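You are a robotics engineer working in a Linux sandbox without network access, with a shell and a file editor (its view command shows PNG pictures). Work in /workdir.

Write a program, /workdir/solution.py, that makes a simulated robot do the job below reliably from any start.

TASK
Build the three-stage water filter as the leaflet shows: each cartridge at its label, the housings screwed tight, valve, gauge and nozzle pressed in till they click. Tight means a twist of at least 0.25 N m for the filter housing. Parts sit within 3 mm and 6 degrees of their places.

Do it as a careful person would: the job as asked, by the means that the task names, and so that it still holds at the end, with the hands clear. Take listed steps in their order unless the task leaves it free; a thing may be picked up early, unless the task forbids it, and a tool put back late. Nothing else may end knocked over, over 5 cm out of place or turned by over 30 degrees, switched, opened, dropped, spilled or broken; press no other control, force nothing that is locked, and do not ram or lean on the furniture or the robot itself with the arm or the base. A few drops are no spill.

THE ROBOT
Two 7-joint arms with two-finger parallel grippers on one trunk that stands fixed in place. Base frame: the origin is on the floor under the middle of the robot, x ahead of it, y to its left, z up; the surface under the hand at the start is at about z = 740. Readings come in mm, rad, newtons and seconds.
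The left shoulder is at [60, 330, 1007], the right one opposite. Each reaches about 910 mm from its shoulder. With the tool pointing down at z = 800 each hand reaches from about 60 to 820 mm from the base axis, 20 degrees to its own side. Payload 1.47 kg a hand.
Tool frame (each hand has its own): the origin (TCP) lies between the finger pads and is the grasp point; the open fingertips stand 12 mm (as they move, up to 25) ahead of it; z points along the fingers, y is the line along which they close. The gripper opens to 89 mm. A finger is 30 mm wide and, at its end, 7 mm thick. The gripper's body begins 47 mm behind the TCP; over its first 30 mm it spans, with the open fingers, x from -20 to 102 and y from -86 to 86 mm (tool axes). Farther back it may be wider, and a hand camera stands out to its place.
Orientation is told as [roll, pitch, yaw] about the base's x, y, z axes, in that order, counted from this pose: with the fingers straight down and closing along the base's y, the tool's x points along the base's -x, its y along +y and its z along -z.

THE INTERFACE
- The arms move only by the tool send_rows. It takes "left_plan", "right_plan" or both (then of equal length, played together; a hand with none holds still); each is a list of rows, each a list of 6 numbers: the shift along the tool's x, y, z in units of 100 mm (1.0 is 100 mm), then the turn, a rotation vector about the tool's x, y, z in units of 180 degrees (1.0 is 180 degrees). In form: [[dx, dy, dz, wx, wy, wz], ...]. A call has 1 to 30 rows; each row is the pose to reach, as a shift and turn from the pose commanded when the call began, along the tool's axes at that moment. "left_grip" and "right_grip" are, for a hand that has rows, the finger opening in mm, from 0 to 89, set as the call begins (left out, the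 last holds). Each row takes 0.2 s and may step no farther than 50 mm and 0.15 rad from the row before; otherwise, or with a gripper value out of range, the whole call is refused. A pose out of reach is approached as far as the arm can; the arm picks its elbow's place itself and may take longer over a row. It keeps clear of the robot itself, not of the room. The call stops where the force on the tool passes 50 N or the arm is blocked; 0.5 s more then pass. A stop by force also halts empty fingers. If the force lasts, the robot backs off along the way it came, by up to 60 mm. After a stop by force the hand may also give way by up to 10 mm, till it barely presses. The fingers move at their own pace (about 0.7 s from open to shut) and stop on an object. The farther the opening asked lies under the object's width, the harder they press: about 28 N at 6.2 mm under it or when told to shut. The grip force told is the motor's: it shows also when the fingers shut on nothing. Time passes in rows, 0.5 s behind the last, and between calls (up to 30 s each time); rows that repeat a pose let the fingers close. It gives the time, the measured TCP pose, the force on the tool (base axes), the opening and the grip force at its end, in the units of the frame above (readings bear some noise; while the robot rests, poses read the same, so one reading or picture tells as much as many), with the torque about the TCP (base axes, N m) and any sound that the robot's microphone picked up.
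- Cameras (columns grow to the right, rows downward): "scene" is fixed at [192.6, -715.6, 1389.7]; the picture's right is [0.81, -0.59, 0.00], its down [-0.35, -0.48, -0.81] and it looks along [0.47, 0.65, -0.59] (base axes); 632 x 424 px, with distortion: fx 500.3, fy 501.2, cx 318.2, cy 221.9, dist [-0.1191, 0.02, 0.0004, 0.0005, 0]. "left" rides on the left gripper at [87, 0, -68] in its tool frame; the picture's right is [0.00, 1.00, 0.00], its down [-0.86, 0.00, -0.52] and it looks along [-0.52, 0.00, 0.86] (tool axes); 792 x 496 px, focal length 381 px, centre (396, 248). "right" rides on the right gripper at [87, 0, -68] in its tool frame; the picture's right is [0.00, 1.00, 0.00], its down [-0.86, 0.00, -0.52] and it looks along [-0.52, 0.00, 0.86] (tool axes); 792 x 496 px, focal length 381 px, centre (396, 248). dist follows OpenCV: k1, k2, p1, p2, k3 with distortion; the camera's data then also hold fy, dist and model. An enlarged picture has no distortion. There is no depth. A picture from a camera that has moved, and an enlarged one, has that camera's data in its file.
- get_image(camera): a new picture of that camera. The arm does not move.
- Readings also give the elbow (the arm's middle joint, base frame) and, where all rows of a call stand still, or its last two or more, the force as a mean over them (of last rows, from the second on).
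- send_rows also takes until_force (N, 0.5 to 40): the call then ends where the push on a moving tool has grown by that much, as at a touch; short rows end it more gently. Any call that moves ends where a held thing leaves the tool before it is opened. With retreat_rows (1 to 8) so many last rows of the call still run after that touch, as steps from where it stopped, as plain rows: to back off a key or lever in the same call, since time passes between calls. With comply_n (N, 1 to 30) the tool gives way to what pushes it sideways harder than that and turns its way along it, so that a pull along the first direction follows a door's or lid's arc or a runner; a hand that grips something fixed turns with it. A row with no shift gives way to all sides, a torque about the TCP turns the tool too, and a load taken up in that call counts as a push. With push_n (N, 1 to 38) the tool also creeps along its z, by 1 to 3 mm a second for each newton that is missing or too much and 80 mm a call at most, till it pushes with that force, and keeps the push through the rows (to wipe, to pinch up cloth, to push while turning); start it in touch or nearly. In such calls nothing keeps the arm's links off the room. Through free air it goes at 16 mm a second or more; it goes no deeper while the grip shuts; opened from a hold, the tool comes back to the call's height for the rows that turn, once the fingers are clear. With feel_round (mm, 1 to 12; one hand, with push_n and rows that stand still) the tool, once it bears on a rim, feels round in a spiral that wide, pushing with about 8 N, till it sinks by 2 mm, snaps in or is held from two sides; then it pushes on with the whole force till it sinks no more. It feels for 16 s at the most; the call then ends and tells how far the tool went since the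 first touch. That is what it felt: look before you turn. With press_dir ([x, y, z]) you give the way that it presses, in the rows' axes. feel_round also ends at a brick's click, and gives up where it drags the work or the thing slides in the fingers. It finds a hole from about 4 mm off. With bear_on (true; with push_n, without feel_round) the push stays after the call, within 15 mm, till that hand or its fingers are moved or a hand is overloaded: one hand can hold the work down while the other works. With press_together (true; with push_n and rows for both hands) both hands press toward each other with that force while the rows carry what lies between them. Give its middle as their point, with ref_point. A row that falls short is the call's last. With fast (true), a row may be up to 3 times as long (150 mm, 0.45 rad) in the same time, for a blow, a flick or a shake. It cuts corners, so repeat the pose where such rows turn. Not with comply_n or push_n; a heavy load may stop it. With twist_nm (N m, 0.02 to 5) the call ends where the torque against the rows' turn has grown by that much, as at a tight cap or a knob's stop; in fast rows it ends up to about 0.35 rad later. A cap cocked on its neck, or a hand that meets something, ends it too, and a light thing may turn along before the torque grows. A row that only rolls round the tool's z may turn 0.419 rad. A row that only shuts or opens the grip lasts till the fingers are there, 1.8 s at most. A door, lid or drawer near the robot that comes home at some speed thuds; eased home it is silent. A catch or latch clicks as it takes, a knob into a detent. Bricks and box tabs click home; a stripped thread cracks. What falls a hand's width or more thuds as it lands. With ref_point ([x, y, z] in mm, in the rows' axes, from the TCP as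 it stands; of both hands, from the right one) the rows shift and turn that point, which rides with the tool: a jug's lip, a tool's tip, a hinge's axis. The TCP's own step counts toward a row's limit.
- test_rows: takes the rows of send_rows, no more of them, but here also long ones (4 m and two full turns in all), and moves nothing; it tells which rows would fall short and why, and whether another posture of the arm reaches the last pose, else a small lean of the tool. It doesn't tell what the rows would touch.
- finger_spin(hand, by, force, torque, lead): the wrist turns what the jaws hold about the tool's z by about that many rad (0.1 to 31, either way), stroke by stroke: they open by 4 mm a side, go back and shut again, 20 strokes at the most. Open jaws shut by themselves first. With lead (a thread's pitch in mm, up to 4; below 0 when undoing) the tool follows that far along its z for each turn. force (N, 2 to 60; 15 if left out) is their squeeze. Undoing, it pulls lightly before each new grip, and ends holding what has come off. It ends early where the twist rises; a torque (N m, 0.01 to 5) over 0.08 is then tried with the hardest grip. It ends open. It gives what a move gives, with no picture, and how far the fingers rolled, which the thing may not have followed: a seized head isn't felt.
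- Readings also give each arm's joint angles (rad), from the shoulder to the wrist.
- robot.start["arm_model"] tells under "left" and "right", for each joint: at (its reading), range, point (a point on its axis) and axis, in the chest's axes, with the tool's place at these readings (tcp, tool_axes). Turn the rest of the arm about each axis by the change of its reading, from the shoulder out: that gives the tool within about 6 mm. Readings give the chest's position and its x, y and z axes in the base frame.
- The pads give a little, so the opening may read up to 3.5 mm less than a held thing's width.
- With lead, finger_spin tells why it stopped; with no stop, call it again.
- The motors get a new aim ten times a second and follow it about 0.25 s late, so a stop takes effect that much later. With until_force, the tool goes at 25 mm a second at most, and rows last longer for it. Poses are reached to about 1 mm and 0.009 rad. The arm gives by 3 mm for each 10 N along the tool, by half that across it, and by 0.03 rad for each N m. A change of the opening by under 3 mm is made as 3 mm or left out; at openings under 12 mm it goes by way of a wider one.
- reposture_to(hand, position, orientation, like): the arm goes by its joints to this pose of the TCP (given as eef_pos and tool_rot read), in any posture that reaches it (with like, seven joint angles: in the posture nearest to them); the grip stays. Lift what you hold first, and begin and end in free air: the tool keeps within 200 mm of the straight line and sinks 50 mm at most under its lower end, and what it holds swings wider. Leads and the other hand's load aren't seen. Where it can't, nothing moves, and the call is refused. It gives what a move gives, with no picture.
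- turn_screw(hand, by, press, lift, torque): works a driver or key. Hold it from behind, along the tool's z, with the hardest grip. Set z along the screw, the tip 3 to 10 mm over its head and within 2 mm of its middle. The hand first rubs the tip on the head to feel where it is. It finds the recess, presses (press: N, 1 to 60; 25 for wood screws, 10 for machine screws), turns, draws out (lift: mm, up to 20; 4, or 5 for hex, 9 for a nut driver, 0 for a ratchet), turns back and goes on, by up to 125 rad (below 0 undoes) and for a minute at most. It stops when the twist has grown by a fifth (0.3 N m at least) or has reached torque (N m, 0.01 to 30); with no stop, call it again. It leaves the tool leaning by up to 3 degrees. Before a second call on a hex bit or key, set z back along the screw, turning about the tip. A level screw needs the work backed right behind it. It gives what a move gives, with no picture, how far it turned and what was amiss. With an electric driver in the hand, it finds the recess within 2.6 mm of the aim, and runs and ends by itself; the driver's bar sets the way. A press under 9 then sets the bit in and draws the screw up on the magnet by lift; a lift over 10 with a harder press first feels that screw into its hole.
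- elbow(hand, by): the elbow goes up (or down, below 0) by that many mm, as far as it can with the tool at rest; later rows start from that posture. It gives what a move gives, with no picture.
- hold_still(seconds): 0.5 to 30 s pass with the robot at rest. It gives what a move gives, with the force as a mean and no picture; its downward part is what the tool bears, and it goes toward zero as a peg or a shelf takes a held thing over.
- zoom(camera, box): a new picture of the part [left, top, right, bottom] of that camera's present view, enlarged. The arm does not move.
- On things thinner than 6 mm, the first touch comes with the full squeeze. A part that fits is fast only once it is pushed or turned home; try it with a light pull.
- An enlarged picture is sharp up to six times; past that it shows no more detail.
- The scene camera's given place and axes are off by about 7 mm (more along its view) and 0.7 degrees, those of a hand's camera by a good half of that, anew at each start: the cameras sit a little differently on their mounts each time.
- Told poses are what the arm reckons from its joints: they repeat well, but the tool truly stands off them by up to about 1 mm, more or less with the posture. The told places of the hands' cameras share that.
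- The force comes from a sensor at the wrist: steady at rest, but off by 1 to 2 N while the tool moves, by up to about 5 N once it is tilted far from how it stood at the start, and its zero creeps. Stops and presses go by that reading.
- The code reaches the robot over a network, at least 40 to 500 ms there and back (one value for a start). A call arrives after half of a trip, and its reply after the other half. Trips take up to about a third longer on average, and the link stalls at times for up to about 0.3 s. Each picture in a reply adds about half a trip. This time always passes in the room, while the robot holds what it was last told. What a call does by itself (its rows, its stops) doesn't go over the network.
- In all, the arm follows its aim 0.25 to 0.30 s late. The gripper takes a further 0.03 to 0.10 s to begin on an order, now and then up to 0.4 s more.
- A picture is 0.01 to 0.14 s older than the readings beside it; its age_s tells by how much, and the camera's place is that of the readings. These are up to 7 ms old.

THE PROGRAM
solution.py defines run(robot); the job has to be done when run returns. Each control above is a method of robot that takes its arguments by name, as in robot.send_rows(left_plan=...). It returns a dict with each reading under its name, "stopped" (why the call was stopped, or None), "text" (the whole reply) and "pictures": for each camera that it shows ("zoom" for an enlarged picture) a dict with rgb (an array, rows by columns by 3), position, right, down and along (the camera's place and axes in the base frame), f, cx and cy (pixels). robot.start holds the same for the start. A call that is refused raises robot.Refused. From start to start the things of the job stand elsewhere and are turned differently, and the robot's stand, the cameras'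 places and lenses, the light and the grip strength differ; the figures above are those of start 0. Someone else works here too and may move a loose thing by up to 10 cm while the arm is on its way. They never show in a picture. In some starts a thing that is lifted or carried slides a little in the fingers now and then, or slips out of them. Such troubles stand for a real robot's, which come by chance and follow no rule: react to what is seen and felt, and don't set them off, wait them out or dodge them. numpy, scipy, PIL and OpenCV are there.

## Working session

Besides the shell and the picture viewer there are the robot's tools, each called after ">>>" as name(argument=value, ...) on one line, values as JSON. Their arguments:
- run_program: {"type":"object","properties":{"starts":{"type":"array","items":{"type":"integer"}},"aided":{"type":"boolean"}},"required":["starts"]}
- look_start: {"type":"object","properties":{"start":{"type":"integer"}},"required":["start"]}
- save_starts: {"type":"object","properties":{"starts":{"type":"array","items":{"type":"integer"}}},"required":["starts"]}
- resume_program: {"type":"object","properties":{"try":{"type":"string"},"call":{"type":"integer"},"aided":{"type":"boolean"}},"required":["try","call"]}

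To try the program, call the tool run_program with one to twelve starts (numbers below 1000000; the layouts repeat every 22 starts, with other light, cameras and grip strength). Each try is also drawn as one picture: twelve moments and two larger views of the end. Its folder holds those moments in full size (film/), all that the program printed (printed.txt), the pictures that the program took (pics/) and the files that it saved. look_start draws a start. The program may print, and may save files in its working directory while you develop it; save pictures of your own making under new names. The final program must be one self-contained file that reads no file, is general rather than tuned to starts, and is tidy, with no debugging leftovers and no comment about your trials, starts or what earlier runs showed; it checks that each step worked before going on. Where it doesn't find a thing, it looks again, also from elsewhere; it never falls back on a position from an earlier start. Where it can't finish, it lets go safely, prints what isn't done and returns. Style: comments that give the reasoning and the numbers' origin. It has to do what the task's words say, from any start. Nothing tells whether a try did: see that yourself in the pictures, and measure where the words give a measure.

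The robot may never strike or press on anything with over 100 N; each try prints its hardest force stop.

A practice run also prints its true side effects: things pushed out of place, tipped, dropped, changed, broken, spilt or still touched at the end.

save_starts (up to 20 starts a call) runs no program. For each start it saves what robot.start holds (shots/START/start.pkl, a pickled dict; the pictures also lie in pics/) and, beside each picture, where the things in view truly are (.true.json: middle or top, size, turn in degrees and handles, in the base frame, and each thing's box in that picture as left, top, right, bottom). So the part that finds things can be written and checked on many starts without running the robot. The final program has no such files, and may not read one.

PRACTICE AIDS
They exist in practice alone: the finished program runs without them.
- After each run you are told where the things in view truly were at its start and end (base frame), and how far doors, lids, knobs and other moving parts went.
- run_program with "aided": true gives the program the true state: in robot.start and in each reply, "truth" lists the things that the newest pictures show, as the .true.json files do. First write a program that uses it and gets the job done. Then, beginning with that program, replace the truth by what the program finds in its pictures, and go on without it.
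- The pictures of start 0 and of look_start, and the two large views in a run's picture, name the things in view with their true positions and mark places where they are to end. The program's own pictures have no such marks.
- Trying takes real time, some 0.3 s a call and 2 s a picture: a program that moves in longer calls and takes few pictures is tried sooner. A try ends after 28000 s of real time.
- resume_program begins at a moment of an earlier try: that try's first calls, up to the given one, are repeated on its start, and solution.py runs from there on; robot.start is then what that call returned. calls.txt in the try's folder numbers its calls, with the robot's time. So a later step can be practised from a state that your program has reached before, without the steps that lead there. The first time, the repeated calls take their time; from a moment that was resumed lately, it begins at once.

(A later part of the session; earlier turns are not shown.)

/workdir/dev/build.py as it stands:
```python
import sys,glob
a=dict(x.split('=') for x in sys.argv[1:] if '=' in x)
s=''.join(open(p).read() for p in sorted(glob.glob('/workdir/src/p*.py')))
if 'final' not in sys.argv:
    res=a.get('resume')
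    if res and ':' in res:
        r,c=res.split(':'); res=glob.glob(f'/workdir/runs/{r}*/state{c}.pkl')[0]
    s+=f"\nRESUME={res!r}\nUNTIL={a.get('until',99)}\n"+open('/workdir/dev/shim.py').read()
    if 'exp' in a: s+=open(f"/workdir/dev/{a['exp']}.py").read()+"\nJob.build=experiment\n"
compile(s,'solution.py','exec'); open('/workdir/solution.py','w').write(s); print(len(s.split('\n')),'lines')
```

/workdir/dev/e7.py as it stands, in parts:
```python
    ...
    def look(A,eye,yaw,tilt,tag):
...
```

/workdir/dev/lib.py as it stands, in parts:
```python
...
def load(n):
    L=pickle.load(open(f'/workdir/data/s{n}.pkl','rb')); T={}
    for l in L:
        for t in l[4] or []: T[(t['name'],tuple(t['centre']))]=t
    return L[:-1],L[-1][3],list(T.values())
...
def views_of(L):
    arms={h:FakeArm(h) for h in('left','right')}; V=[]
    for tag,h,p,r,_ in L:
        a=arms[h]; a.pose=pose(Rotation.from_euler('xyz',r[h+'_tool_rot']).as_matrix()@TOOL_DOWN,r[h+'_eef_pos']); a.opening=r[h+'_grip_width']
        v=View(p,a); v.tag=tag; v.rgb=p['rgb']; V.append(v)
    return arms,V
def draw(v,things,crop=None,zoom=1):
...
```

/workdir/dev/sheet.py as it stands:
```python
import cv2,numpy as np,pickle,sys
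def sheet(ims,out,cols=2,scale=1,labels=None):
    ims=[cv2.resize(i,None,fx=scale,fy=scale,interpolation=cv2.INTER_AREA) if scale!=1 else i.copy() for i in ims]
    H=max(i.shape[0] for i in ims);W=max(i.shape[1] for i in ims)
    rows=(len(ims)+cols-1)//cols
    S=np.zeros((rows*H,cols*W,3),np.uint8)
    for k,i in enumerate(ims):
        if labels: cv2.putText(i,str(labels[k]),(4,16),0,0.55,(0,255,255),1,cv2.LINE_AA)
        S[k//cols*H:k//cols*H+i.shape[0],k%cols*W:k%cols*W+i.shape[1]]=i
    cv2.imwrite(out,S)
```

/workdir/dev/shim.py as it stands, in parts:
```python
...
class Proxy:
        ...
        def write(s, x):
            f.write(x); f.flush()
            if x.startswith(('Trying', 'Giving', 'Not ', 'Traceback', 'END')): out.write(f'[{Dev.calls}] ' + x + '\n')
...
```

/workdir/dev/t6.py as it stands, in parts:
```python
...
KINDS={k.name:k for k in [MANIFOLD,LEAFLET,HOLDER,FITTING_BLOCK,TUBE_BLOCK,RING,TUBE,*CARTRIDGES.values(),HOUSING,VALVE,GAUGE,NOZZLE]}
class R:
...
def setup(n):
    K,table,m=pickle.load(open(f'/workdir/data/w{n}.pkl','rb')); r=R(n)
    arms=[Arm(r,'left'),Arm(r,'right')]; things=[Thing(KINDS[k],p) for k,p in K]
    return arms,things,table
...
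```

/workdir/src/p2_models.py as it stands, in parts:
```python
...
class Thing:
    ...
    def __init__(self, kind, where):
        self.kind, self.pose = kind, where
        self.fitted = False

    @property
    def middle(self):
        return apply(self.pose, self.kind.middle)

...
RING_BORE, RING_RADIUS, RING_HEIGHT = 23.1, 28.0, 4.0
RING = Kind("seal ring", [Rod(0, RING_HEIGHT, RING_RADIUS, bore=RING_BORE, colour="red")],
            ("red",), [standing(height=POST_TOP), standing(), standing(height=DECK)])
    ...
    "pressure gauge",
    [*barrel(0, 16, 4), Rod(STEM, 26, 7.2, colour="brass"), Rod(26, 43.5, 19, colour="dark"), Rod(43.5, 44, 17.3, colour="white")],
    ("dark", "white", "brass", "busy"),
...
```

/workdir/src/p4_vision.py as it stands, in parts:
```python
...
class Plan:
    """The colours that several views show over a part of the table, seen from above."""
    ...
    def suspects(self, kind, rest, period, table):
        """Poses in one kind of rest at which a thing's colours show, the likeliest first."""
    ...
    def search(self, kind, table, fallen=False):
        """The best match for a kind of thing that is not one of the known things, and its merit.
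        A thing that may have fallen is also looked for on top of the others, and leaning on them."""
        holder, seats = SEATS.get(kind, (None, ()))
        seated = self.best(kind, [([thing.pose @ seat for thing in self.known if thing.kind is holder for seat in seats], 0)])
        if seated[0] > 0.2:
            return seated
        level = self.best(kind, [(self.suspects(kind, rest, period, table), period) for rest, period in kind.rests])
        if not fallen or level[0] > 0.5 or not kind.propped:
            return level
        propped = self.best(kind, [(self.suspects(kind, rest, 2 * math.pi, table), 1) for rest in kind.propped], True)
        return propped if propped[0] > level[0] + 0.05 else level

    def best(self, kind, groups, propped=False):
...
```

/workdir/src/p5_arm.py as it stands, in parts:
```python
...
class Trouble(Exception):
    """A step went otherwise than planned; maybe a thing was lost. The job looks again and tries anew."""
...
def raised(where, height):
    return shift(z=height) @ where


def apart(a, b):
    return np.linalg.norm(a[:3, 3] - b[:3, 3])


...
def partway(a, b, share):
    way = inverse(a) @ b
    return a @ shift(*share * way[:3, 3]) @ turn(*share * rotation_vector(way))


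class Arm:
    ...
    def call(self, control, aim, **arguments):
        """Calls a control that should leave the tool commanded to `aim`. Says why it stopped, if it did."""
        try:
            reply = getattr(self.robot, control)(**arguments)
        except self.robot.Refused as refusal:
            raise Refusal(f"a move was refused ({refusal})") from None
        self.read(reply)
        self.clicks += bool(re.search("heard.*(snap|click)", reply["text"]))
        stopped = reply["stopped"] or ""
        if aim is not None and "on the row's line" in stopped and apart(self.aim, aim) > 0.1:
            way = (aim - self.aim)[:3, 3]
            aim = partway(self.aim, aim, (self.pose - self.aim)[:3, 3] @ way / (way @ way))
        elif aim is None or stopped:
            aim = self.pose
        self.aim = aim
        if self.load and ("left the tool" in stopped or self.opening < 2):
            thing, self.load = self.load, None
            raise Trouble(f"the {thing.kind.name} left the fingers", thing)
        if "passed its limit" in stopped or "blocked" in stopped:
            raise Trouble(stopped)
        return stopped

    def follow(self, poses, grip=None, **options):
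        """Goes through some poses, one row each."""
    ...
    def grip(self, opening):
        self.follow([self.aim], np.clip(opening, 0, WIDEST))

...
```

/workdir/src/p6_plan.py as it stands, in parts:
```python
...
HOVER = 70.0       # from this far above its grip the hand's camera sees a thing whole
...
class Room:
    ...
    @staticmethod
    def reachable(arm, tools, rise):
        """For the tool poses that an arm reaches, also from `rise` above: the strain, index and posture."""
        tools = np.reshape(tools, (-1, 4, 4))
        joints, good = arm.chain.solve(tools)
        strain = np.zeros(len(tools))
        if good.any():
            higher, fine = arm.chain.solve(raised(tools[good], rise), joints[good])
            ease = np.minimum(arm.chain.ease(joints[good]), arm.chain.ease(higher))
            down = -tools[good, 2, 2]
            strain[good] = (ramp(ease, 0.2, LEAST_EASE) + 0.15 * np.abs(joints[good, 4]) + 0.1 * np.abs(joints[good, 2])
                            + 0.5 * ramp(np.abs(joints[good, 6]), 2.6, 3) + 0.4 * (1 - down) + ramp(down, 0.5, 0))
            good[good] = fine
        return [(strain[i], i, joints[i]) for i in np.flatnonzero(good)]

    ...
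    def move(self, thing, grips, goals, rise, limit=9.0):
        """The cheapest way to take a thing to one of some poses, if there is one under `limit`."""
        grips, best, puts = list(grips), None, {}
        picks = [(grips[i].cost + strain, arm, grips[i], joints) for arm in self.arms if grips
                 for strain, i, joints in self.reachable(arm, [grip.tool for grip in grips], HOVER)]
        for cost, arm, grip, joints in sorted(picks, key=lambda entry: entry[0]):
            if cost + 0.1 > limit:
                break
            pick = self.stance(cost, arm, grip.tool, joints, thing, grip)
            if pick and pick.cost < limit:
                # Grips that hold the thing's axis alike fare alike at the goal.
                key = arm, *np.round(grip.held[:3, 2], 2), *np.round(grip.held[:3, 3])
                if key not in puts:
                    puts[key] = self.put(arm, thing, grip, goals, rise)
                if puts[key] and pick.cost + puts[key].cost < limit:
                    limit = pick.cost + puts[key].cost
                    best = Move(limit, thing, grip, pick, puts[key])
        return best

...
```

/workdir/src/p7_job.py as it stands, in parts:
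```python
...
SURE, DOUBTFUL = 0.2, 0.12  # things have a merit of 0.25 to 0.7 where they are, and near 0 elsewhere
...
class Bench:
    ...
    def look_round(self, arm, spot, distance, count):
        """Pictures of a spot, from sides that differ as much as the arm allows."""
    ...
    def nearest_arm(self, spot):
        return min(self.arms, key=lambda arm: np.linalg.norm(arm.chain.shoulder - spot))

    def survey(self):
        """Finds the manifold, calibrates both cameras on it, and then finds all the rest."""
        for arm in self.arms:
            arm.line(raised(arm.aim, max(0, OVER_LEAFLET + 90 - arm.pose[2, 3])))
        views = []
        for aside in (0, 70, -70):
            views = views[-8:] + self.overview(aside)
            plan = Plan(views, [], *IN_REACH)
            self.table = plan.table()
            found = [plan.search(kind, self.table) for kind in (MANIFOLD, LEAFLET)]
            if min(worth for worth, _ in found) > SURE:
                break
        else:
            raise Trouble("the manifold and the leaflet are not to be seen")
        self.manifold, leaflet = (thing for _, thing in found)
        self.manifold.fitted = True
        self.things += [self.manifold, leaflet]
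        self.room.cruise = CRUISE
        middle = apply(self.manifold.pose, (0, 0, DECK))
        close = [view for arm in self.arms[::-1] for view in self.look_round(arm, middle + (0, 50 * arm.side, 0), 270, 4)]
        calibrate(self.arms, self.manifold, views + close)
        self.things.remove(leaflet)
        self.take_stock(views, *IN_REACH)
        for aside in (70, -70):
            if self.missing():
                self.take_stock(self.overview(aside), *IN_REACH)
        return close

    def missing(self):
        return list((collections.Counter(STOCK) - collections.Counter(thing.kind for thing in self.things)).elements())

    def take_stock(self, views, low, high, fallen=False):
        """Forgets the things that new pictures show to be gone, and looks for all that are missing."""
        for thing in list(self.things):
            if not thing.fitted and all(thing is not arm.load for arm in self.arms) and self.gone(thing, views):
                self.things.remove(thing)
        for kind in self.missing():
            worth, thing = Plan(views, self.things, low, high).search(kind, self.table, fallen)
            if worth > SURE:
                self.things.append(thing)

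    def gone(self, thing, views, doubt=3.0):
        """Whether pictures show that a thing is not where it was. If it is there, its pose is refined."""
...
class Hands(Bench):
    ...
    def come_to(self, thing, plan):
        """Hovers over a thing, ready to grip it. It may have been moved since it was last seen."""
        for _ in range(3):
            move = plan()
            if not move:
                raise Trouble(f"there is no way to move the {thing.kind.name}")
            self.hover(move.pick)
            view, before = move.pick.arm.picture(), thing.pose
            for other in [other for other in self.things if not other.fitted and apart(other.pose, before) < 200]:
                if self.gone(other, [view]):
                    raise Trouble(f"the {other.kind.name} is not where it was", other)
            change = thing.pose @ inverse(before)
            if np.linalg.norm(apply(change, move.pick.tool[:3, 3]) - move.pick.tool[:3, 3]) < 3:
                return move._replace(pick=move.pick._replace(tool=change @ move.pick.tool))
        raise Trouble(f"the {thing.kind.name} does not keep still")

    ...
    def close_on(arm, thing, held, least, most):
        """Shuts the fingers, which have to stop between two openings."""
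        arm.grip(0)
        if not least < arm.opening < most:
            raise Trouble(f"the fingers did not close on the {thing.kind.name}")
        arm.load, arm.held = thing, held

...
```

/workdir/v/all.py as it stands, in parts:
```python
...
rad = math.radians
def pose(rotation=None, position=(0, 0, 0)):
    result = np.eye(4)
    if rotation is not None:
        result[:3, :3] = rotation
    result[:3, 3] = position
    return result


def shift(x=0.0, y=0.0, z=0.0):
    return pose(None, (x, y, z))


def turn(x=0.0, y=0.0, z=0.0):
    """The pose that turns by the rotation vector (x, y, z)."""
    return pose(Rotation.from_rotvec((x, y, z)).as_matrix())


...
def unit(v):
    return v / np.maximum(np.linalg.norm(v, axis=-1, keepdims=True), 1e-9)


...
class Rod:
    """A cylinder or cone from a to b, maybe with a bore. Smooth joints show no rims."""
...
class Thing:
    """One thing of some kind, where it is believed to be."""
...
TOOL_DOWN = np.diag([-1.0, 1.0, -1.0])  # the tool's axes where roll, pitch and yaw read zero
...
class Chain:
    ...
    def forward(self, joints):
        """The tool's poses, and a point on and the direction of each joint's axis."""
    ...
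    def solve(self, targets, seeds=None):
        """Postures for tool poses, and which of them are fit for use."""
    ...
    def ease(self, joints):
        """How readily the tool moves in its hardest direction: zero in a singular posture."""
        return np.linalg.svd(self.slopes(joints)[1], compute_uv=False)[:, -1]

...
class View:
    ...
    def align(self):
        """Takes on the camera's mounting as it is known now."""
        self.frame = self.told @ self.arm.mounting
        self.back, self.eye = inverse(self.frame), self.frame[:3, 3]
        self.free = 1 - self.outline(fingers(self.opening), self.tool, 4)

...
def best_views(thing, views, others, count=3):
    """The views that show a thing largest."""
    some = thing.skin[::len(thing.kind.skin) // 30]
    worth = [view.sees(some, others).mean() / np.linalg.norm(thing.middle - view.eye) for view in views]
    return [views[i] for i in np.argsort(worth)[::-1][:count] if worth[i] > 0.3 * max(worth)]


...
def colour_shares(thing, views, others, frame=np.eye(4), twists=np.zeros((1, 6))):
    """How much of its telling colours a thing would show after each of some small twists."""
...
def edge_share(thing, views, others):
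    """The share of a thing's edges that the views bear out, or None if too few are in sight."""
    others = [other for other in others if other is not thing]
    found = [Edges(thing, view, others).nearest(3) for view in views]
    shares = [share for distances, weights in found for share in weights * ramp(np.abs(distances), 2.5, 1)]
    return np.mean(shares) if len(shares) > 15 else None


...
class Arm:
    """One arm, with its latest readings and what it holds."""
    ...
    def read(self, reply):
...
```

```bash
cd /workdir && cat dev/pv.py; grep -n "gone\|== \|come_to" runs/039_start2/log.txt | tail -40 | cut -c1-200; grep -n picture runs/039_start2/log.txt | sed -n 36,46p
```

```text
"""pv.py run idx[:zoom] ... : overlays of the beliefs after each picture"""
exec(open('/workdir/dev/lib.py').read())
KINDS={k.name:k for k in [MANIFOLD,*STOCK]}
def pics(run): return pickle.load(open(glob.glob(f'/workdir/runs/{run}*/pics.pkl')[0],'rb'))
def view_of(P,mounting=None):
    a=FakeArm(P['arm']); a.pose,a.opening,a.mounting=P['pose'],P['opening'],P['mounting'] if mounting is None else mounting; p=dict(P['pic']); p['rgb']=cv2.imdecode(p['rgb'],1)
    v=View(p,a); v.rgb=p['rgb']; return v
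def things_of(P,key='after'):
    out=[]
    for k,p,f in P.get(key) or P['before']: t=Thing(KINDS[k],p); t.fitted=f; out.append(t)
    return out
if __name__=='__main__':
    L=pics(sys.argv[1]); ims=[]; raw='raw' in sys.argv; lab=[a for a in sys.argv[2:] if a!='raw']
    for a in lab:
        P=L[int(a.split(':')[0])]; v=view_of(P); T=[] if raw else things_of(P)
        if ':' in a:
            z=int(a.split(':')[1]); im=draw(v,T,None,z); cx,cy=(int(x) for x in (a.split(':')[2:] or (396,300)))
            im=im[max(0,cy*z-248):cy*z+248,max(0,cx*z-396):cx*z+396]
        else: im=draw(v,T)
        ims.append(im)
    sheet(ims,'/workdir/v/a.png',cols=2,labels=lab)
211:    # 159 picture 38 right come_to
212:  < come_to right lean 0/0 cost 0.9 w 6 o 20 back 0/0 err [ 0.5 -0.3 -0.2] tilt 5/5 yaw -1/-90.0
244:==  call 179 t 351 cpu 68
247:    > come_to inlet valve
253:      # 185 picture 42 right come_to
254:    < come_to right lean 31/31 cost 1.7 w 10 o 24 back 0/0 err [ 0.3 -1.3  0.4] tilt 90/90 yaw -1/-1.0
270:    gone? inlet valve False moved 5.0 err [0.9 0.7 0.3] tilt 90/90 yaw 141/140.0
272:    > come_to pressure gauge
278:      # 205 picture 44 right come_to
279:      gone? carbon cartridge True moved 0.0 err [ 0.1 -1.   0. ] tilt 0/0 yaw -0/-9.0
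298:    gone? filter housing False moved 1.9 err [-0.1 -2.2  0. ] tilt 90/90 yaw 61/10.0
299:    gone? pressure gauge False moved 4.7 err [0.2 0.2 0. ] tilt 90/90 yaw 16/106.0
303:    > come_to pressure gauge
307:      # 224 picture 49 right come_to
308:      gone? outlet nozzle False moved 2.4 err [-0.2 -3.1  0.4] tilt 90/90 yaw 163/162.0
309:      gone? carbon cartridge True moved 0.0 err [ 0.  -0.6  0. ] tilt 0/0 yaw 0/-9.0
328:    gone? outlet nozzle False moved 2.2 err [ 0.5 -0.9  0.4] tilt 90/90 yaw 163/162.0
332:    > come_to pressure gauge
336:      # 243 picture 54 right come_to
337:      gone? outlet nozzle False moved 2.3 err [-0.1 -3.2  0.4] tilt 90/90 yaw 163/162.0
338:      gone? carbon cartridge True moved 0.0 err [ 0.  -0.6  0. ] tilt 0/0 yaw 0/-9.0
357:    gone? outlet nozzle False moved 2.4 err [ 0.9 -1.   0.4] tilt 90/90 yaw 162/162.0
361:    > come_to pressure gauge
365:      # 262 picture 59 right come_to
366:      gone? outlet nozzle False moved 2.0 err [-0.2 -2.8  0.4] tilt 90/90 yaw 163/162.0
367:      gone? carbon cartridge True moved 0.0 err [ 0.1 -0.6  0. ] tilt 0/0 yaw 0/-9.0
386:    gone? outlet nozzle False moved 2.1 err [ 0.6 -0.8  0.4] tilt 90/90 yaw 162/162.0
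390:    > come_to pressure gauge
394:      # 281 picture 64 right come_to
395:      gone? carbon cartridge True moved 0.0 err [ 0.1 -0.6  0. ] tilt 0/0 yaw 0/-9.0
417:    > come_to pressure gauge
421:      # 300 picture 69 right come_to
422:      gone? carbon cartridge True moved 0.0 err [ 0.  -0.5  0. ] tilt 0/0 yaw 0/-9.0
443:    > come_to pressure gauge
448:      # 319 picture 74 right come_to
449:      gone? carbon cartridge True moved 0.0 err [ 0.  -0.6  0. ] tilt 0/0 yaw 0/-9.0
471:    > come_to pressure gauge
475:      # 338 picture 79 right come_to
476:      gone? outlet nozzle False moved 2.6 err [-0.4 -3.1  0.4] tilt 90/90 yaw 163/162.0
477:      gone? carbon cartridge True moved 0.0 err [ 0.1 -0.5  0. ] tilt 0/0 yaw 0/-9.0
185:  # 143 picture 35 right insert
195:    # 148 picture 36 right come_to
205:    # 156 picture 37 right cock
211:    # 159 picture 38 right come_to
224:  # 170 picture 39 right insert
230:  # 172 picture 40 right insert
241:  # 179 picture 41 right insert
253:      # 185 picture 42 right come_to
269:    # 199 picture 43 right set_down
278:      # 205 picture 44 right come_to
287:  # 211 picture 45 right pictures_from
```

```bash
cd /workdir && python3 dev/pv.py 039_start2 44 49 && sed -n 55,63p runs/039_start1/calls.txt | cut -c1-600; ls runs/039_start1
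```

```text
55 116.4 s send_rows
56 118.0 s send_rows
57 118.9 s send_rows
58 121.4 s send_rows
59 122.7 s send_rows
60 123.9 s send_rows
61 125.0 s send_rows
62 126.4 s send_rows
63 126.5 s get_image
calls.txt
film
film.png
log.txt
pics
pics.pkl
printed.txt
solution.py
state50.pkl
```

View /workdir/v/a.png

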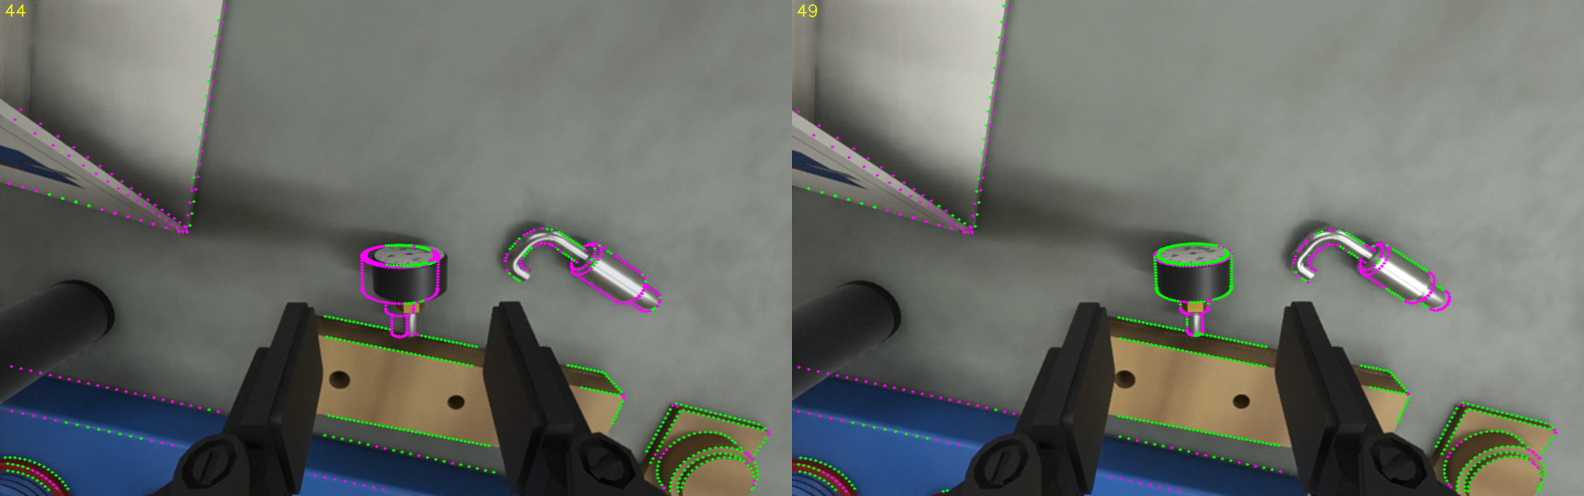

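```bash
cd /workdir && cat > dev/t14.py <<'EOF'
exec(open('/workdir/dev/t6.py').read().split("if __name__")[0])
a=Arm(R(1),'left'); print(a.chain.limits.T, a.chain.shoulder)
for p in [(524.8,-196.2,859.2),(524.5,-219.5,861.1),(524,-219.3,858.8),(521.8,-226.7,811.8),(522.8,-227.9,776.9),(523.4,-226.1,795.2),(522.5,-225.2,820.3),(524.8,-219.8,793.9),(523.1,-226.1,794.1),(519.3,-209,859.9)]:
  for yaw in (90,-90):
    T=shift(*p)@turn(z=rad(yaw-90+2))@pose(TOOL_DOWN); j,g=a.chain.solve(T); _,pts,_=a.chain.forward(j)
    print(p,yaw,j[0],g,a.chain.ease(j),np.linalg.norm(pts[0,5]-pts[0,1]).round(1), np.linalg.norm(pts[0,4]-pts[0,1]).round(1))
print(a.chain.points, a.chain.axes, a.chain.zero)
EOF
python3 dev/t14.py; cat v/t10.txt | cut -c1-400; sed -n 12,30p dev/lib.py
```

```text
[[-3.05 -2.02 -3.05 -0.05 -3.05 -1.66 -3.05]
 [ 3.05  2.06  3.05  3.16  3.05  3.11  3.05]] [  60.07  329.89 1006.8 ]
(524.8, -196.2, 859.2) 90 [ 0.85  1.    0.    0.83 -0.    1.31 -2.26] [ True] [0.14] 633.8 633.8
(524.8, -196.2, 859.2) -90 [ 0.85  1.    0.    0.83 -0.    1.31  0.88] [ True] [0.14] 633.7 633.7
(524.5, -219.5, 861.1) 90 [ 0.87  1.24  0.    0.4  -0.    1.5  -2.24] [False] [0.] 648.9 648.9
(524.5, -219.5, 861.1) -90 [ 0.87  1.24  0.    0.4  -0.    1.5   0.9 ] [False] [0.] 648.9 648.9
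(524, -219.3, 858.8) 90 [ 0.87  1.24  0.    0.4  -0.    1.5  -2.24] [False] [0.] 648.9 648.9
(524, -219.3, 858.8) -90 [ 0.87  1.24  0.    0.4  -0.    1.5   0.9 ] [False] [0.] 648.9 648.9
(521.8, -226.7, 811.8) 90 [ 0.88  1.31  0.    0.4  -0.    1.43 -2.23] [False] [0.] 648.9 648.9
(521.8, -226.7, 811.8) -90 [ 0.88  1.3   0.    0.42 -0.    1.42  0.91] [False] [0.01] 648.8 648.8
(522.8, -227.9, 776.9) 90 [ 0.88  1.34  0.    0.45 -0.    1.35 -2.23] [False] [0.02] 648.7 648.7
(522.8, -227.9, 776.9) -90 [ 0.88  1.34  0.    0.46 -0.    1.35  0.91] [False] [0.02] 648.6 648.6
(523.4, -226.1, 795.2) 90 [ 0.88  1.3   0.    0.46 -0.    1.37 -2.23] [False] [0.02] 648.5 648.5
(523.4, -226.1, 795.2) -90 [ 0.88  1.29  0.    0.48 -0.    1.36  0.91] [False] [0.03] 648.3 648.3
(522.5, -225.2, 820.3) 90 [ 0.88  1.3   0.    0.4  -0.    1.44 -2.23] [False] [0.] 648.9 648.9
(522.5, -225.2, 820.3) -90 [ 0.88  1.29  0.    0.41 -0.    1.43  0.91] [False] [0.] 648.9 648.9
(524.8, -219.8, 793.9) 90 [ 0.87  1.22  0.    0.63 -0.    1.3  -2.24] [False] [0.08] 644.6 644.6
(524.8, -219.8, 793.9) -90 [ 0.87  1.22  0.    0.63 -0.    1.29  0.9 ] [False] [0.08] 644.5 644.5
(523.1, -226.1, 794.1) 90 [ 0.88  1.29  0.    0.49 -0.    1.36 -2.23] [False] [0.03] 648.2 648.2
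(523.1, -226.1, 794.1) -90 [ 0.88  1.29  0.    0.5  -0.    1.36  0.91] [False] [0.03] 648.1 648.1
(519.3, -209, 859.9) 90 [ 0.86  1.05  0.    0.74 -0.    1.35 -2.24] [ True] [0.11] 639.7 639.7
(519.3, -209, 859.9) -90 [ 0.86  1.05  0.    0.74 -0.    1.35  0.9 ] [ True] [0.11] 639.6 639.6
[[  60.07  329.89 1006.8 ]
 [  60.07  329.89 1006.8 ]
 [  27.39  429.29 1280.5 ]
 [  74.58  410.09 1293.1 ]
 [ 389.45  254.62 1287.5 ]
 [ 389.45  254.62 1287.5 ]
 [ 455.54  216.91 1190.6 ]] [[ 0.    0.   -1.  ]
 [ 0.95  0.31  0.  ]
 [ 0.11 -0.34 -0.93]
 [ 0.42  0.87 -0.26]
 [-0.85  0.48  0.23]
 [ 0.5   0.87 -0.  ]
 [-0.    0.    1.  ]] [ 1.25 -0.37 -0.83  2.06 -0.27  1.34 -2.62]
0: srR0/0(0.8) srR0/0(0.8) srR0/0(0.8) [ ivL30/30(0.9)w65> 14s] ctR15/15(0.1) ctR15/15(0.1) ctR15/15(0.1) scL15/15(0.1) ccL30/30(0.2) rcL30/30(0.2) fhL0/0(0.0) fhL60/30(0.4) fhL30/60(0.5) ivL50/40(0.3)w26 pgR40/40(0.5)w38> pgL0/0(0.0)w38 onR40/50(0.4)w19 32s
1: srL0/0(1.4) srR0/0(0.9) srR0/0(0.8) [ ivL15/15(1.1)w19> onR30/30(0.9)w77> 31s] ctR30/30(0.2) ctR15/15(0.1) ctR15/15(0.1) scL0/0(0.0) ccL30/30(0.2) rcL15/15(0.1) fhL30/60(0.5) fhR60/30(0.8) fhL30/60(0.7) ivR50/40(0.4)w26 pgL30/30(1.1)w38 onR60/30(0.3)w19 55s
2: srR0/0(0.8) srR0/0(0.8) srR0/0(0.9) [ ivR31/31(1.7)w10> pgR15/15(1.8)w37> onR30/30(1.1)w82> 41s] ctR15/15(0.1) ctR15/15(0.1) ctR15/15(0.1) scL15/15(0.1) ccL30/30(0.2) rcR0/0(0.0) fhL15/15(0.1) fhR60/30(0.5) fhL15/75(1.1) ivL40/50(0.5)w26 pgL30/60(0.5)w38 onL30/60(0.6)w19 64s
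3: srR0/0(0.8) srR0/0(0.8) srR0/0(0.8) [ ivR30/30(0.9)w26> pgR15/15(0.1)w38> 19s] ctR15/15(0.1) ctR15/15(0.1) ctR15/15(0.1) scL0/0(0.0) ccL15/15(0.1) rcR15/15(0.1) fhL50/40(0.4) fhL50/40(1.0) fhL0/90(2.1) ivL30/60(0.4)w26 pgL0/0(0.0)w38 onR40/40(0.9)w19 42s
class FakeArm:
    def __init__(s,h): s.name=h; s.mounting=np.eye(4)
def views_of(L):
    arms={h:FakeArm(h) for h in('left','right')}; V=[]
    for tag,h,p,r,_ in L:
        a=arms[h]; a.pose=pose(Rotation.from_euler('xyz',r[h+'_tool_rot']).as_matrix()@TOOL_DOWN,r[h+'_eef_pos']); a.opening=r[h+'_grip_width']
        v=View(p,a); v.tag=tag; v.rgb=p['rgb']; V.append(v)
    return arms,V
def draw(v,things,crop=None,zoom=1):
    im=np.ascontiguousarray(v.rgb[...,::-1]).copy()
    if zoom!=1: im=cv2.resize(im,None,fx=zoom,fy=zoom,interpolation=cv2.INTER_CUBIC)
    for t in things:
        e=Edges(t,v,[o for o in things if o is not t]); d,w=e.nearest(3)
        for u,dd,ww in zip(e.pixels,d,w):
            u=(u+.5)*zoom-.5; cv2.circle(im,(int(u[0]*16),int(u[1]*16)),14,(0,255,0) if ww>.4 and abs(dd)<1.5 else (255,0,255),-1,cv2.LINE_AA,4)
    if crop is not None:
        c=(v.project(np.array([crop[0]]))[0][0]*zoom).astype(int); h=crop[1]
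        im=cv2.copyMakeBorder(im,2*h,2*h,2*h,2*h,0); c=np.clip(c,-h,np.array(v.size)*zoom+h-1).astype(int)+2*h; im=im[c[1]-h:c[1]+h,c[0]-h:c[0]+h].copy()
    return im
```

```bash
cd /workdir && cat > dev/t15.py <<'EOF'
exec(open('/workdir/dev/t6.py').read().split("if __name__")[0])
ims=[];lab=[]; kind=KINDS[sys.argv[1]]
for n in map(int,sys.argv[2:]):
    L,st,T=load(n); arms,V=views_of(L); K,table,m=pickle.load(open(f'/workdir/data/w{n}.pkl','rb'))
    for h,a in arms.items(): a.mounting=m[h]
    for v in V: v.align()
    S=[v for v in V if v.tag=='survey']; things=[Thing(KINDS[k],p) for k,p in K]
    t=[t for t in things if t.kind is kind][0]; c=[x for x in T if x['name']==kind.name][0]; others=[o for o in things if o is not t]
    probe_=Thing(kind,shift(*np.array(c['centre'])-t.middle)@t.pose)
    vs=best_views(probe_,S,others,4); print(n,c['centre'],c['tilt'],c['yaw'],t.middle,'edge',edge_share(t,vs,others),'col',colour_shares(t,vs,others), len(vs))
    for v in vs[:3]:
        ims.append(draw(v,[],(c['centre'],130),4)); lab.append(str(n)); ims.append(draw(v,[t],(c['centre'],130),4)); lab.append(str(n))
sheet(ims,'/workdir/v/a.png',cols=6,labels=lab)
EOF
OMP_NUM_THREADS=1 python3 dev/t15.py "pressure gauge" 10 16 19 7
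```

```text
10 [871.0, -113.0, 762.0] 0 8.0 [ 869.29 -103.26  762.  ] edge 0.22761791758416586 col [0.56] 3
16 [778.0, -157.0, 770.0] 0 -89.0 [ 778.58 -156.63  762.  ] edge 0.48869326805761554 col [0.53] 3
19 [837.0, -142.0, 762.0] 0 156.0 [ 794.31 -142.98  759.  ] edge 0.32610079802941877 col [0.23] 3
7 [728.0, -214.0, 758.0] 90 -109.0 [ 729.37 -213.95  759.  ] edge 0.38872354268286335 col [0.58] 4
```

View /workdir/v/a.png

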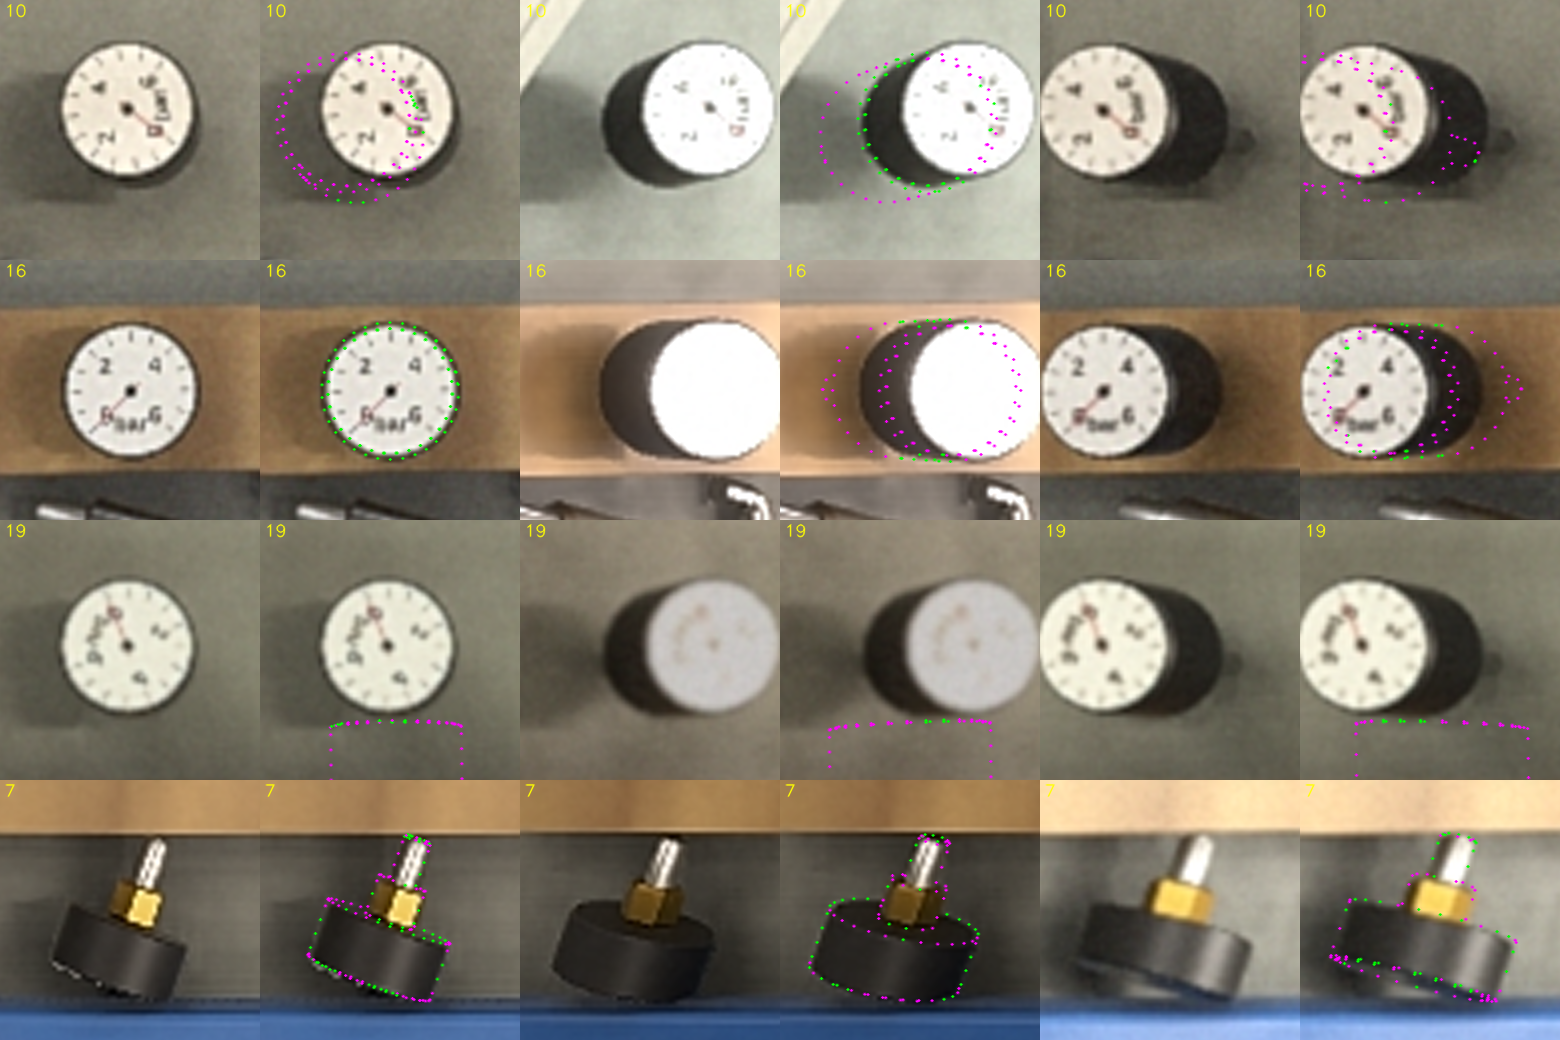

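```bash
cd /workdir && pkill -f t10.py; pkill -f "sh -c"; python3 - <<'EOF'
p='src/p2_models.py'; s=open(p).read()
s=s.replace('Rod(43.5, 44, 17.3, colour="white")','Rod(43.5, 44, 18, colour="white")')
s=s.replace('''        self.fitted = False

    @property
    def middle''','''        self.fitted = False
        self.doubted = False  # it seemed gone once

    @property
    def middle''')
open(p,'w').write(s)

p='src/p7_job.py'; s=open(p).read()
s=s.replace('''        """Hovers over a thing, ready to grip it. It may have been moved since it was last seen."""''',
'''        """Hovers over a thing, ready to grip it. It or a neighbour may have been moved since they were
        last seen. One picture can mislead in the hand's shadow, so it only calls for a closer look."""''')
s=s.replace('''                if self.gone(other, [view]):
                    raise Trouble(f"the {other.kind.name} is not where it was", other)
''','''                if self.gone(other, [view]) and not other.doubted:
                    other.doubted = True
                    raise Trouble(f"the {other.kind.name} seems not to be where it was")
''')
s=s.replace('''            raise Trouble(f"the fingers did not close on the {thing.kind.name}")''','''            raise Trouble(f"the fingers did not close on the {thing.kind.name}", None if thing.fitted else thing)''')
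open(p,'w').write(s)

p='src/p6_plan.py'; s=open(p).read()
s=s.replace('''    def reachable(arm, tools, rise):
        """For the tool poses that an arm reaches, also from `rise` above: the strain, index and posture."""''',
'''    def reachable(arm, tools, rise, spare=0.0):
        """For the tool poses that an arm reaches, also `rise` higher and `spare` farther out: the strain,
        index and posture."""''')
s=s.replace('''            higher, fine = arm.chain.solve(raised(tools[good], rise), joints[good])
''','''            beyond = raised(tools[good], rise)
            beyond[:, :2, 3] += spare * unit(beyond[:, :2, 3] - arm.chain.shoulder[:2])
            higher, fine = arm.chain.solve(beyond, joints[good])
''')
s=s.replace('''        grips, best, puts = list(grips), None, {}
''','''        grips, best, puts = list(grips), None, {}
        spare = RING_RADIUS * (thing.kind is RING)  # to get a ring loose, the tool goes over its middle
''')
s=s.replace("self.reachable(arm, [grip.tool for grip in grips], HOVER)]","self.reachable(arm, [grip.tool for grip in grips], HOVER, spare)]")
open(p,'w').write(s)

p='src/p5_arm.py'; s=open(p).read()
s=s.replace('''        stopped = reply["stopped"] or ""
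        if aim is not None and "on the row's line" in stopped and apart(self.aim, aim) > 0.1:
            way = (aim - self.aim)[:3, 3]
            aim = partway(self.aim, aim, (self.pose - self.aim)[:3, 3] @ way / (way @ way))
        elif aim is None or stopped:
            aim = self.pose
''','''        stopped = reply["stopped"] or ""
        short = aim is not None and "out of reach" in reply["text"] and apart(self.pose, aim) > 2
        if aim is not None and "on the row's line" in stopped and apart(self.aim, aim) > 0.1:
            way = (aim - self.aim)[:3, 3]
            aim = partway(self.aim, aim, (self.pose - self.aim)[:3, 3] @ way / (way @ way))
        elif aim is None or stopped or short:
            aim = self.pose
''')
s=s.replace('''            raise Trouble(stopped)
''','''            raise Trouble(stopped)
        if short:
            raise Trouble(f"the {self.name} arm falls short of its goal")
''')
open(p,'w').write(s)
EOF
(OMP_NUM_THREADS=1 python3 dev/t1.py 10 19 2 > v/t1a.txt 2>&1 &) ; OMP_NUM_THREADS=1 python3 dev/t1.py 16 7 15; sleep 5; cat v/t1a.txt; cat v/t10.txt | tail -n +5
```

```text
16: M 0.26 -> [640.8 -30. ] -90.0 0.76 ll60 sh61 fb75 tb54 sr81 sr81 sr80 sc75 cc55 rc83 fh59 fh56 fh48 iv52 pg63 on55 ct34 ct31 ct31 39s
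7: M 0.30 -> [ 641.  -130.6] -90.1 0.76 ll57 sh66 fb81 tb65 sr85 sr85 sr85 sc62 cc56 rc83 fh52 fh52 fh49 iv51 pg30 on59 ct38 ct36 ct35 34s
15: M 0.39 -> [640.1 -30.8] -90.1 0.76 ll60 sh63 fb78 tb53 sr80 sr80 sr79 sc72 cc43 rc74 fh50 fh48 fh47 iv42 pg25 on50 ct36 ct33 ct31 39s
10: M 0.50 -> [641.5 -31.6] -90.1 0.73 ll59 sh59 fb81 tb50 sr80 sr80 sr79 sc74 cc44 rc77 fh51 fh48 fh42 iv33(4!) pg59 on43 ct36 ct26 ct23 37s
19: M 0.58 -> [639.2 -30.1] -90.0 0.75 ll57 sh60 fb79 tb54 sr76 sr76 sr73 sc76 cc47 rc81 fh44 fh43 fh40 iv44 pg60 on52 ct32 ct30 ct25 34s
2: M 0.58 -> [ 640.6 -130.5] -90.0 0.75 ll56 sh55 fb82 tb58 sr75 sr74 sr73 sc72 cc46 rc83 fh54 fh48 fh40 iv49 pg34 on59 ct33 ct30 ct29 37s
5: srR0/0(0.8) srR0/0(0.8) srR0/0(1.4) [ ivR15/15(2.3)w26> onR0/0(1.5)w81> 33s] ctR15/15(0.1) ctR15/15(0.1) ctR15/15(0.1) scL15/15(0.1) ccL15/15(0.1) rcR15/15(0.1) fhL30/60(0.4) fhL60/30(0.5) fhL50/40(1.2) ivR30/60(0.4)w26 pgR30/30(0.2)w38> pgL0/0(0.0)w38 onL60/30(0.5)w19 58s
```

```bash
cd /workdir && python3 - <<'EOF'
p='src/p7_job.py'; s=open(p).read()
s=s.replace('''        self.things.remove(leaflet)
''','''        self.gone(leaflet, views, 8)
''')
s=s.replace('''        """Forgets the things that new pictures show to be gone, and looks for all that are missing."""''',
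'''        """Forgets the things that new pictures show to be gone, and looks for all that are missing.
        A poor match is looked at from nearer by."""''')
s=s.replace('''            if worth > SURE:
                self.things.append(thing)
''','''            if DOUBTFUL / 2 < worth < 1.4 * SURE:
                views = views + self.look_round(self.nearest_arm(thing.middle), thing.middle, 260, 3)
                worth, thing = Plan(views, self.things, low, high).search(kind, self.table, fallen)
            if worth > SURE:
                self.things.append(thing)
''')
open(p,'w').write(s)
p='src/p4_vision.py'; s=open(p).read()
s=s.replace('''        if seated[0] > 0.2:
            return seated
        level = self.best(kind, [(self.suspects(kind, rest, period, table), period) for rest, period in kind.rests])
''','''        if seated[0] > 0.2:
            return seated
        level = self.best(kind, [(self.suspects(kind, rest, period, table), period) for rest, period in kind.rests])
        level = level if level[0] > seated[0] else seated
''')
open(p,'w').write(s)
EOF
python3 dev/build.py;  (OMP_NUM_THREADS=1 nohup sh -c 'for n in 1 6 7 8 9 10 11 12 13 14 15 17 18 19 20 21 16 4; do timeout 600 python3 dev/t10.py $n || echo $n timeout; done > v/t10.txt 2>&1' >/dev/null 2>&1 &)
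```

```text
2176 lines
```

>>> run_program(starts=[1,2], aided=true)

```text
start 1: the program ran to its end; ended at 993 s after 469 calls; force stops 0; side effects: trio core is still touched; picture: runs/040_start1/film.png
truly, at the start (base frame, mm): seal ring middle [524.0, -221.0, 760.0], turned -88.0 degrees; core tube middle [571.0, -347.0, 790.0], turned -87.0 degrees; sediment cartridge middle [705.0, 317.0, 776.0], turned -119.0 degrees; seal ring middle [614.0, -218.0, 760.0], turned -88.0 degrees; core tube middle [621.0, -345.0, 790.0], turned -87.0 degrees; carbon cartridge middle [811.0, 265.0, 776.0], turned 126.0 degrees; seal ring middle [704.0, -216.0, 760.0], turned -88.0 degrees; core tube middle [671.0, -343.0, 790.0], turned -87.0 degrees; resin cartridge middle [543.0, 298.0, 776.0], turned -57.0 degrees; filter housing middle [435.0, 439.0, 767.0], turned 163.0 degrees; filter housing middle [586.0, 410.0, 767.0], turned -69.0 degrees; filter housing middle [719.0, 457.0, 767.0], turned 49.0 degrees; inlet valve middle [717.0, 92.0, 748.0], turned 155.0 degrees; pressure gauge middle [743.0, -99.0, 762.0], turned -7.0 degrees; outlet nozzle middle [835.0, -126.0, 747.0], turned -155.0 degrees; seal holder middle [614.0, -218.0, 750.0], turned -88.0 degrees
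truly, at the end (base frame, mm): seal ring middle [640.0, 159.0, 772.0], turned -87.0 degrees; core tube middle [641.0, 156.0, 905.0], turned 162.0 degrees; sediment cartridge middle [705.0, 317.0, 776.0], turned -119.0 degrees; seal ring middle [640.0, 69.0, 772.0], turned 39.0 degrees; core tube middle [621.0, -345.0, 790.0], turned -87.0 degrees; carbon cartridge middle [811.0, 265.0, 776.0], turned 126.0 degrees; seal ring middle [640.0, -19.0, 772.0], turned 81.0 degrees; core tube middle [671.0, -343.0, 790.0], turned -87.0 degrees; resin cartridge middle [543.0, 298.0, 776.0], turned -57.0 degrees; filter housing middle [435.0, 439.0, 767.0], turned 163.0 degrees; filter housing middle [586.0, 410.0, 767.0], turned -69.0 degrees; filter housing middle [719.0, 457.0, 767.0], turned 49.0 degrees; inlet valve middle [439.0, 1.0, 748.0], turned 62.0 degrees; pressure gauge middle [729.0, -102.0, 758.0], turned -21.0 degrees; outlet nozzle middle [845.0, -134.0, 747.0], turned -76.0 degrees; fitting block middle [772.0, -51.0, 751.0], turned 178.0 degrees
[208] Trying again, as the fingers did not close on the seal ring.
[381] Trying again, as the fingers did not close on the outlet nozzle.
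[468] Trying again, as the core tube does not go into its place.
[469] Trying again, as the core tube is held so that it can't be set down.
[469] Trying again, as the core tube is held so that it can't be set down.
[469] Trying again, as the core tube is held so that it can't be set down.
[469] Trying again, as the core tube is held so that it can't be set down.
[469] Trying again, as the core tube is held so that it can't be set down.
[469] Trying again, as the core tube is held so that it can't be set down.
[469] Trying again, as the core tube is held so that it can't be set down.
[469] Giving up, as 8 attempts have failed. Not fitted: core tube, core tube, core tube, sediment cartridge, carbon cartridge, resin cartridge, filter housing, filter housing, filter housing, inlet valve, pressure gauge, outlet nozzle.
[469] END calls 469 t 993 cpu 234 pics 114

start 2: the program ran to its end; ended at 1895 s after 672 calls; force stops 0; side effects: none; picture: runs/040_start2/film.png
truly, at the start (base frame, mm): seal ring middle [562.0, -432.0, 760.0], turned -90.0 degrees; core tube middle [576.0, -517.0, 790.0], turned -96.0 degrees; sediment cartridge middle [540.0, 161.0, 776.0], turned 23.0 degrees; seal ring middle [652.0, -432.0, 760.0], turned -90.0 degrees; core tube middle [625.0, -522.0, 790.0], turned -96.0 degrees; carbon cartridge middle [748.0, -48.0, 776.0], turned -9.0 degrees; seal ring middle [742.0, -432.0, 760.0], turned -90.0 degrees; core tube middle [675.0, -528.0, 790.0], turned -96.0 degrees; resin cartridge middle [514.0, 11.0, 776.0], turned -72.0 degrees; filter housing middle [427.0, 234.0, 767.0], turned -159.0 degrees; filter housing middle [575.0, 277.0, 787.0], turned -59.0 degrees; filter housing middle [693.0, 314.0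, 767.0], turned 10.0 degrees; inlet valve middle [821.0, -168.0, 748.0], turned -1.0 degrees; pressure gauge middle [812.0, -221.0, 759.0], turned 106.0 degrees; outlet nozzle middle [842.0, -312.0, 747.0], turned 162.0 degrees
truly, at the end (base frame, mm): sediment cartridge middle [640.0, -43.0, 820.0], turned 158.0 degrees; carbon cartridge middle [640.0, -130.0, 820.0], turned 36.0 degrees; filter housing middle [640.0, -130.0, 821.0], turned 123.0 degrees; filter housing middle [640.0, -42.0, 821.0], turned -120.0 degrees; filter housing middle [640.0, -218.0, 821.0], turned -4.0 degrees; inlet valve middle [608.0, 38.0, 804.0], turned -89.0 degrees; pressure gauge middle [811.0, -220.0, 758.0], turned 107.0 degrees; outlet nozzle middle [360.0, -1.0, 747.0], turned -48.0 degrees
[213] Trying again, as the carbon cartridge seems not to be where it was.
[586] Trying again, as there is no way to move the pressure gauge.
[598] Trying again, as there is no way to move the pressure gauge.
[610] Trying again, as there is no way to move the pressure gauge.
[622] Trying again, as there is no way to move the pressure gauge.
[634] Trying again, as there is no way to move the pressure gauge.
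[645] Trying again, as there is no way to move the pressure gauge.
[657] Trying again, as there is no way to move the pressure gauge.
[669] Trying again, as there is no way to move the pressure gauge.
[669] Giving up, as 8 attempts have failed. Not fitted: pressure gauge, outlet nozzle.
[672] END calls 672 t 1895 cpu 785 pics 129
```

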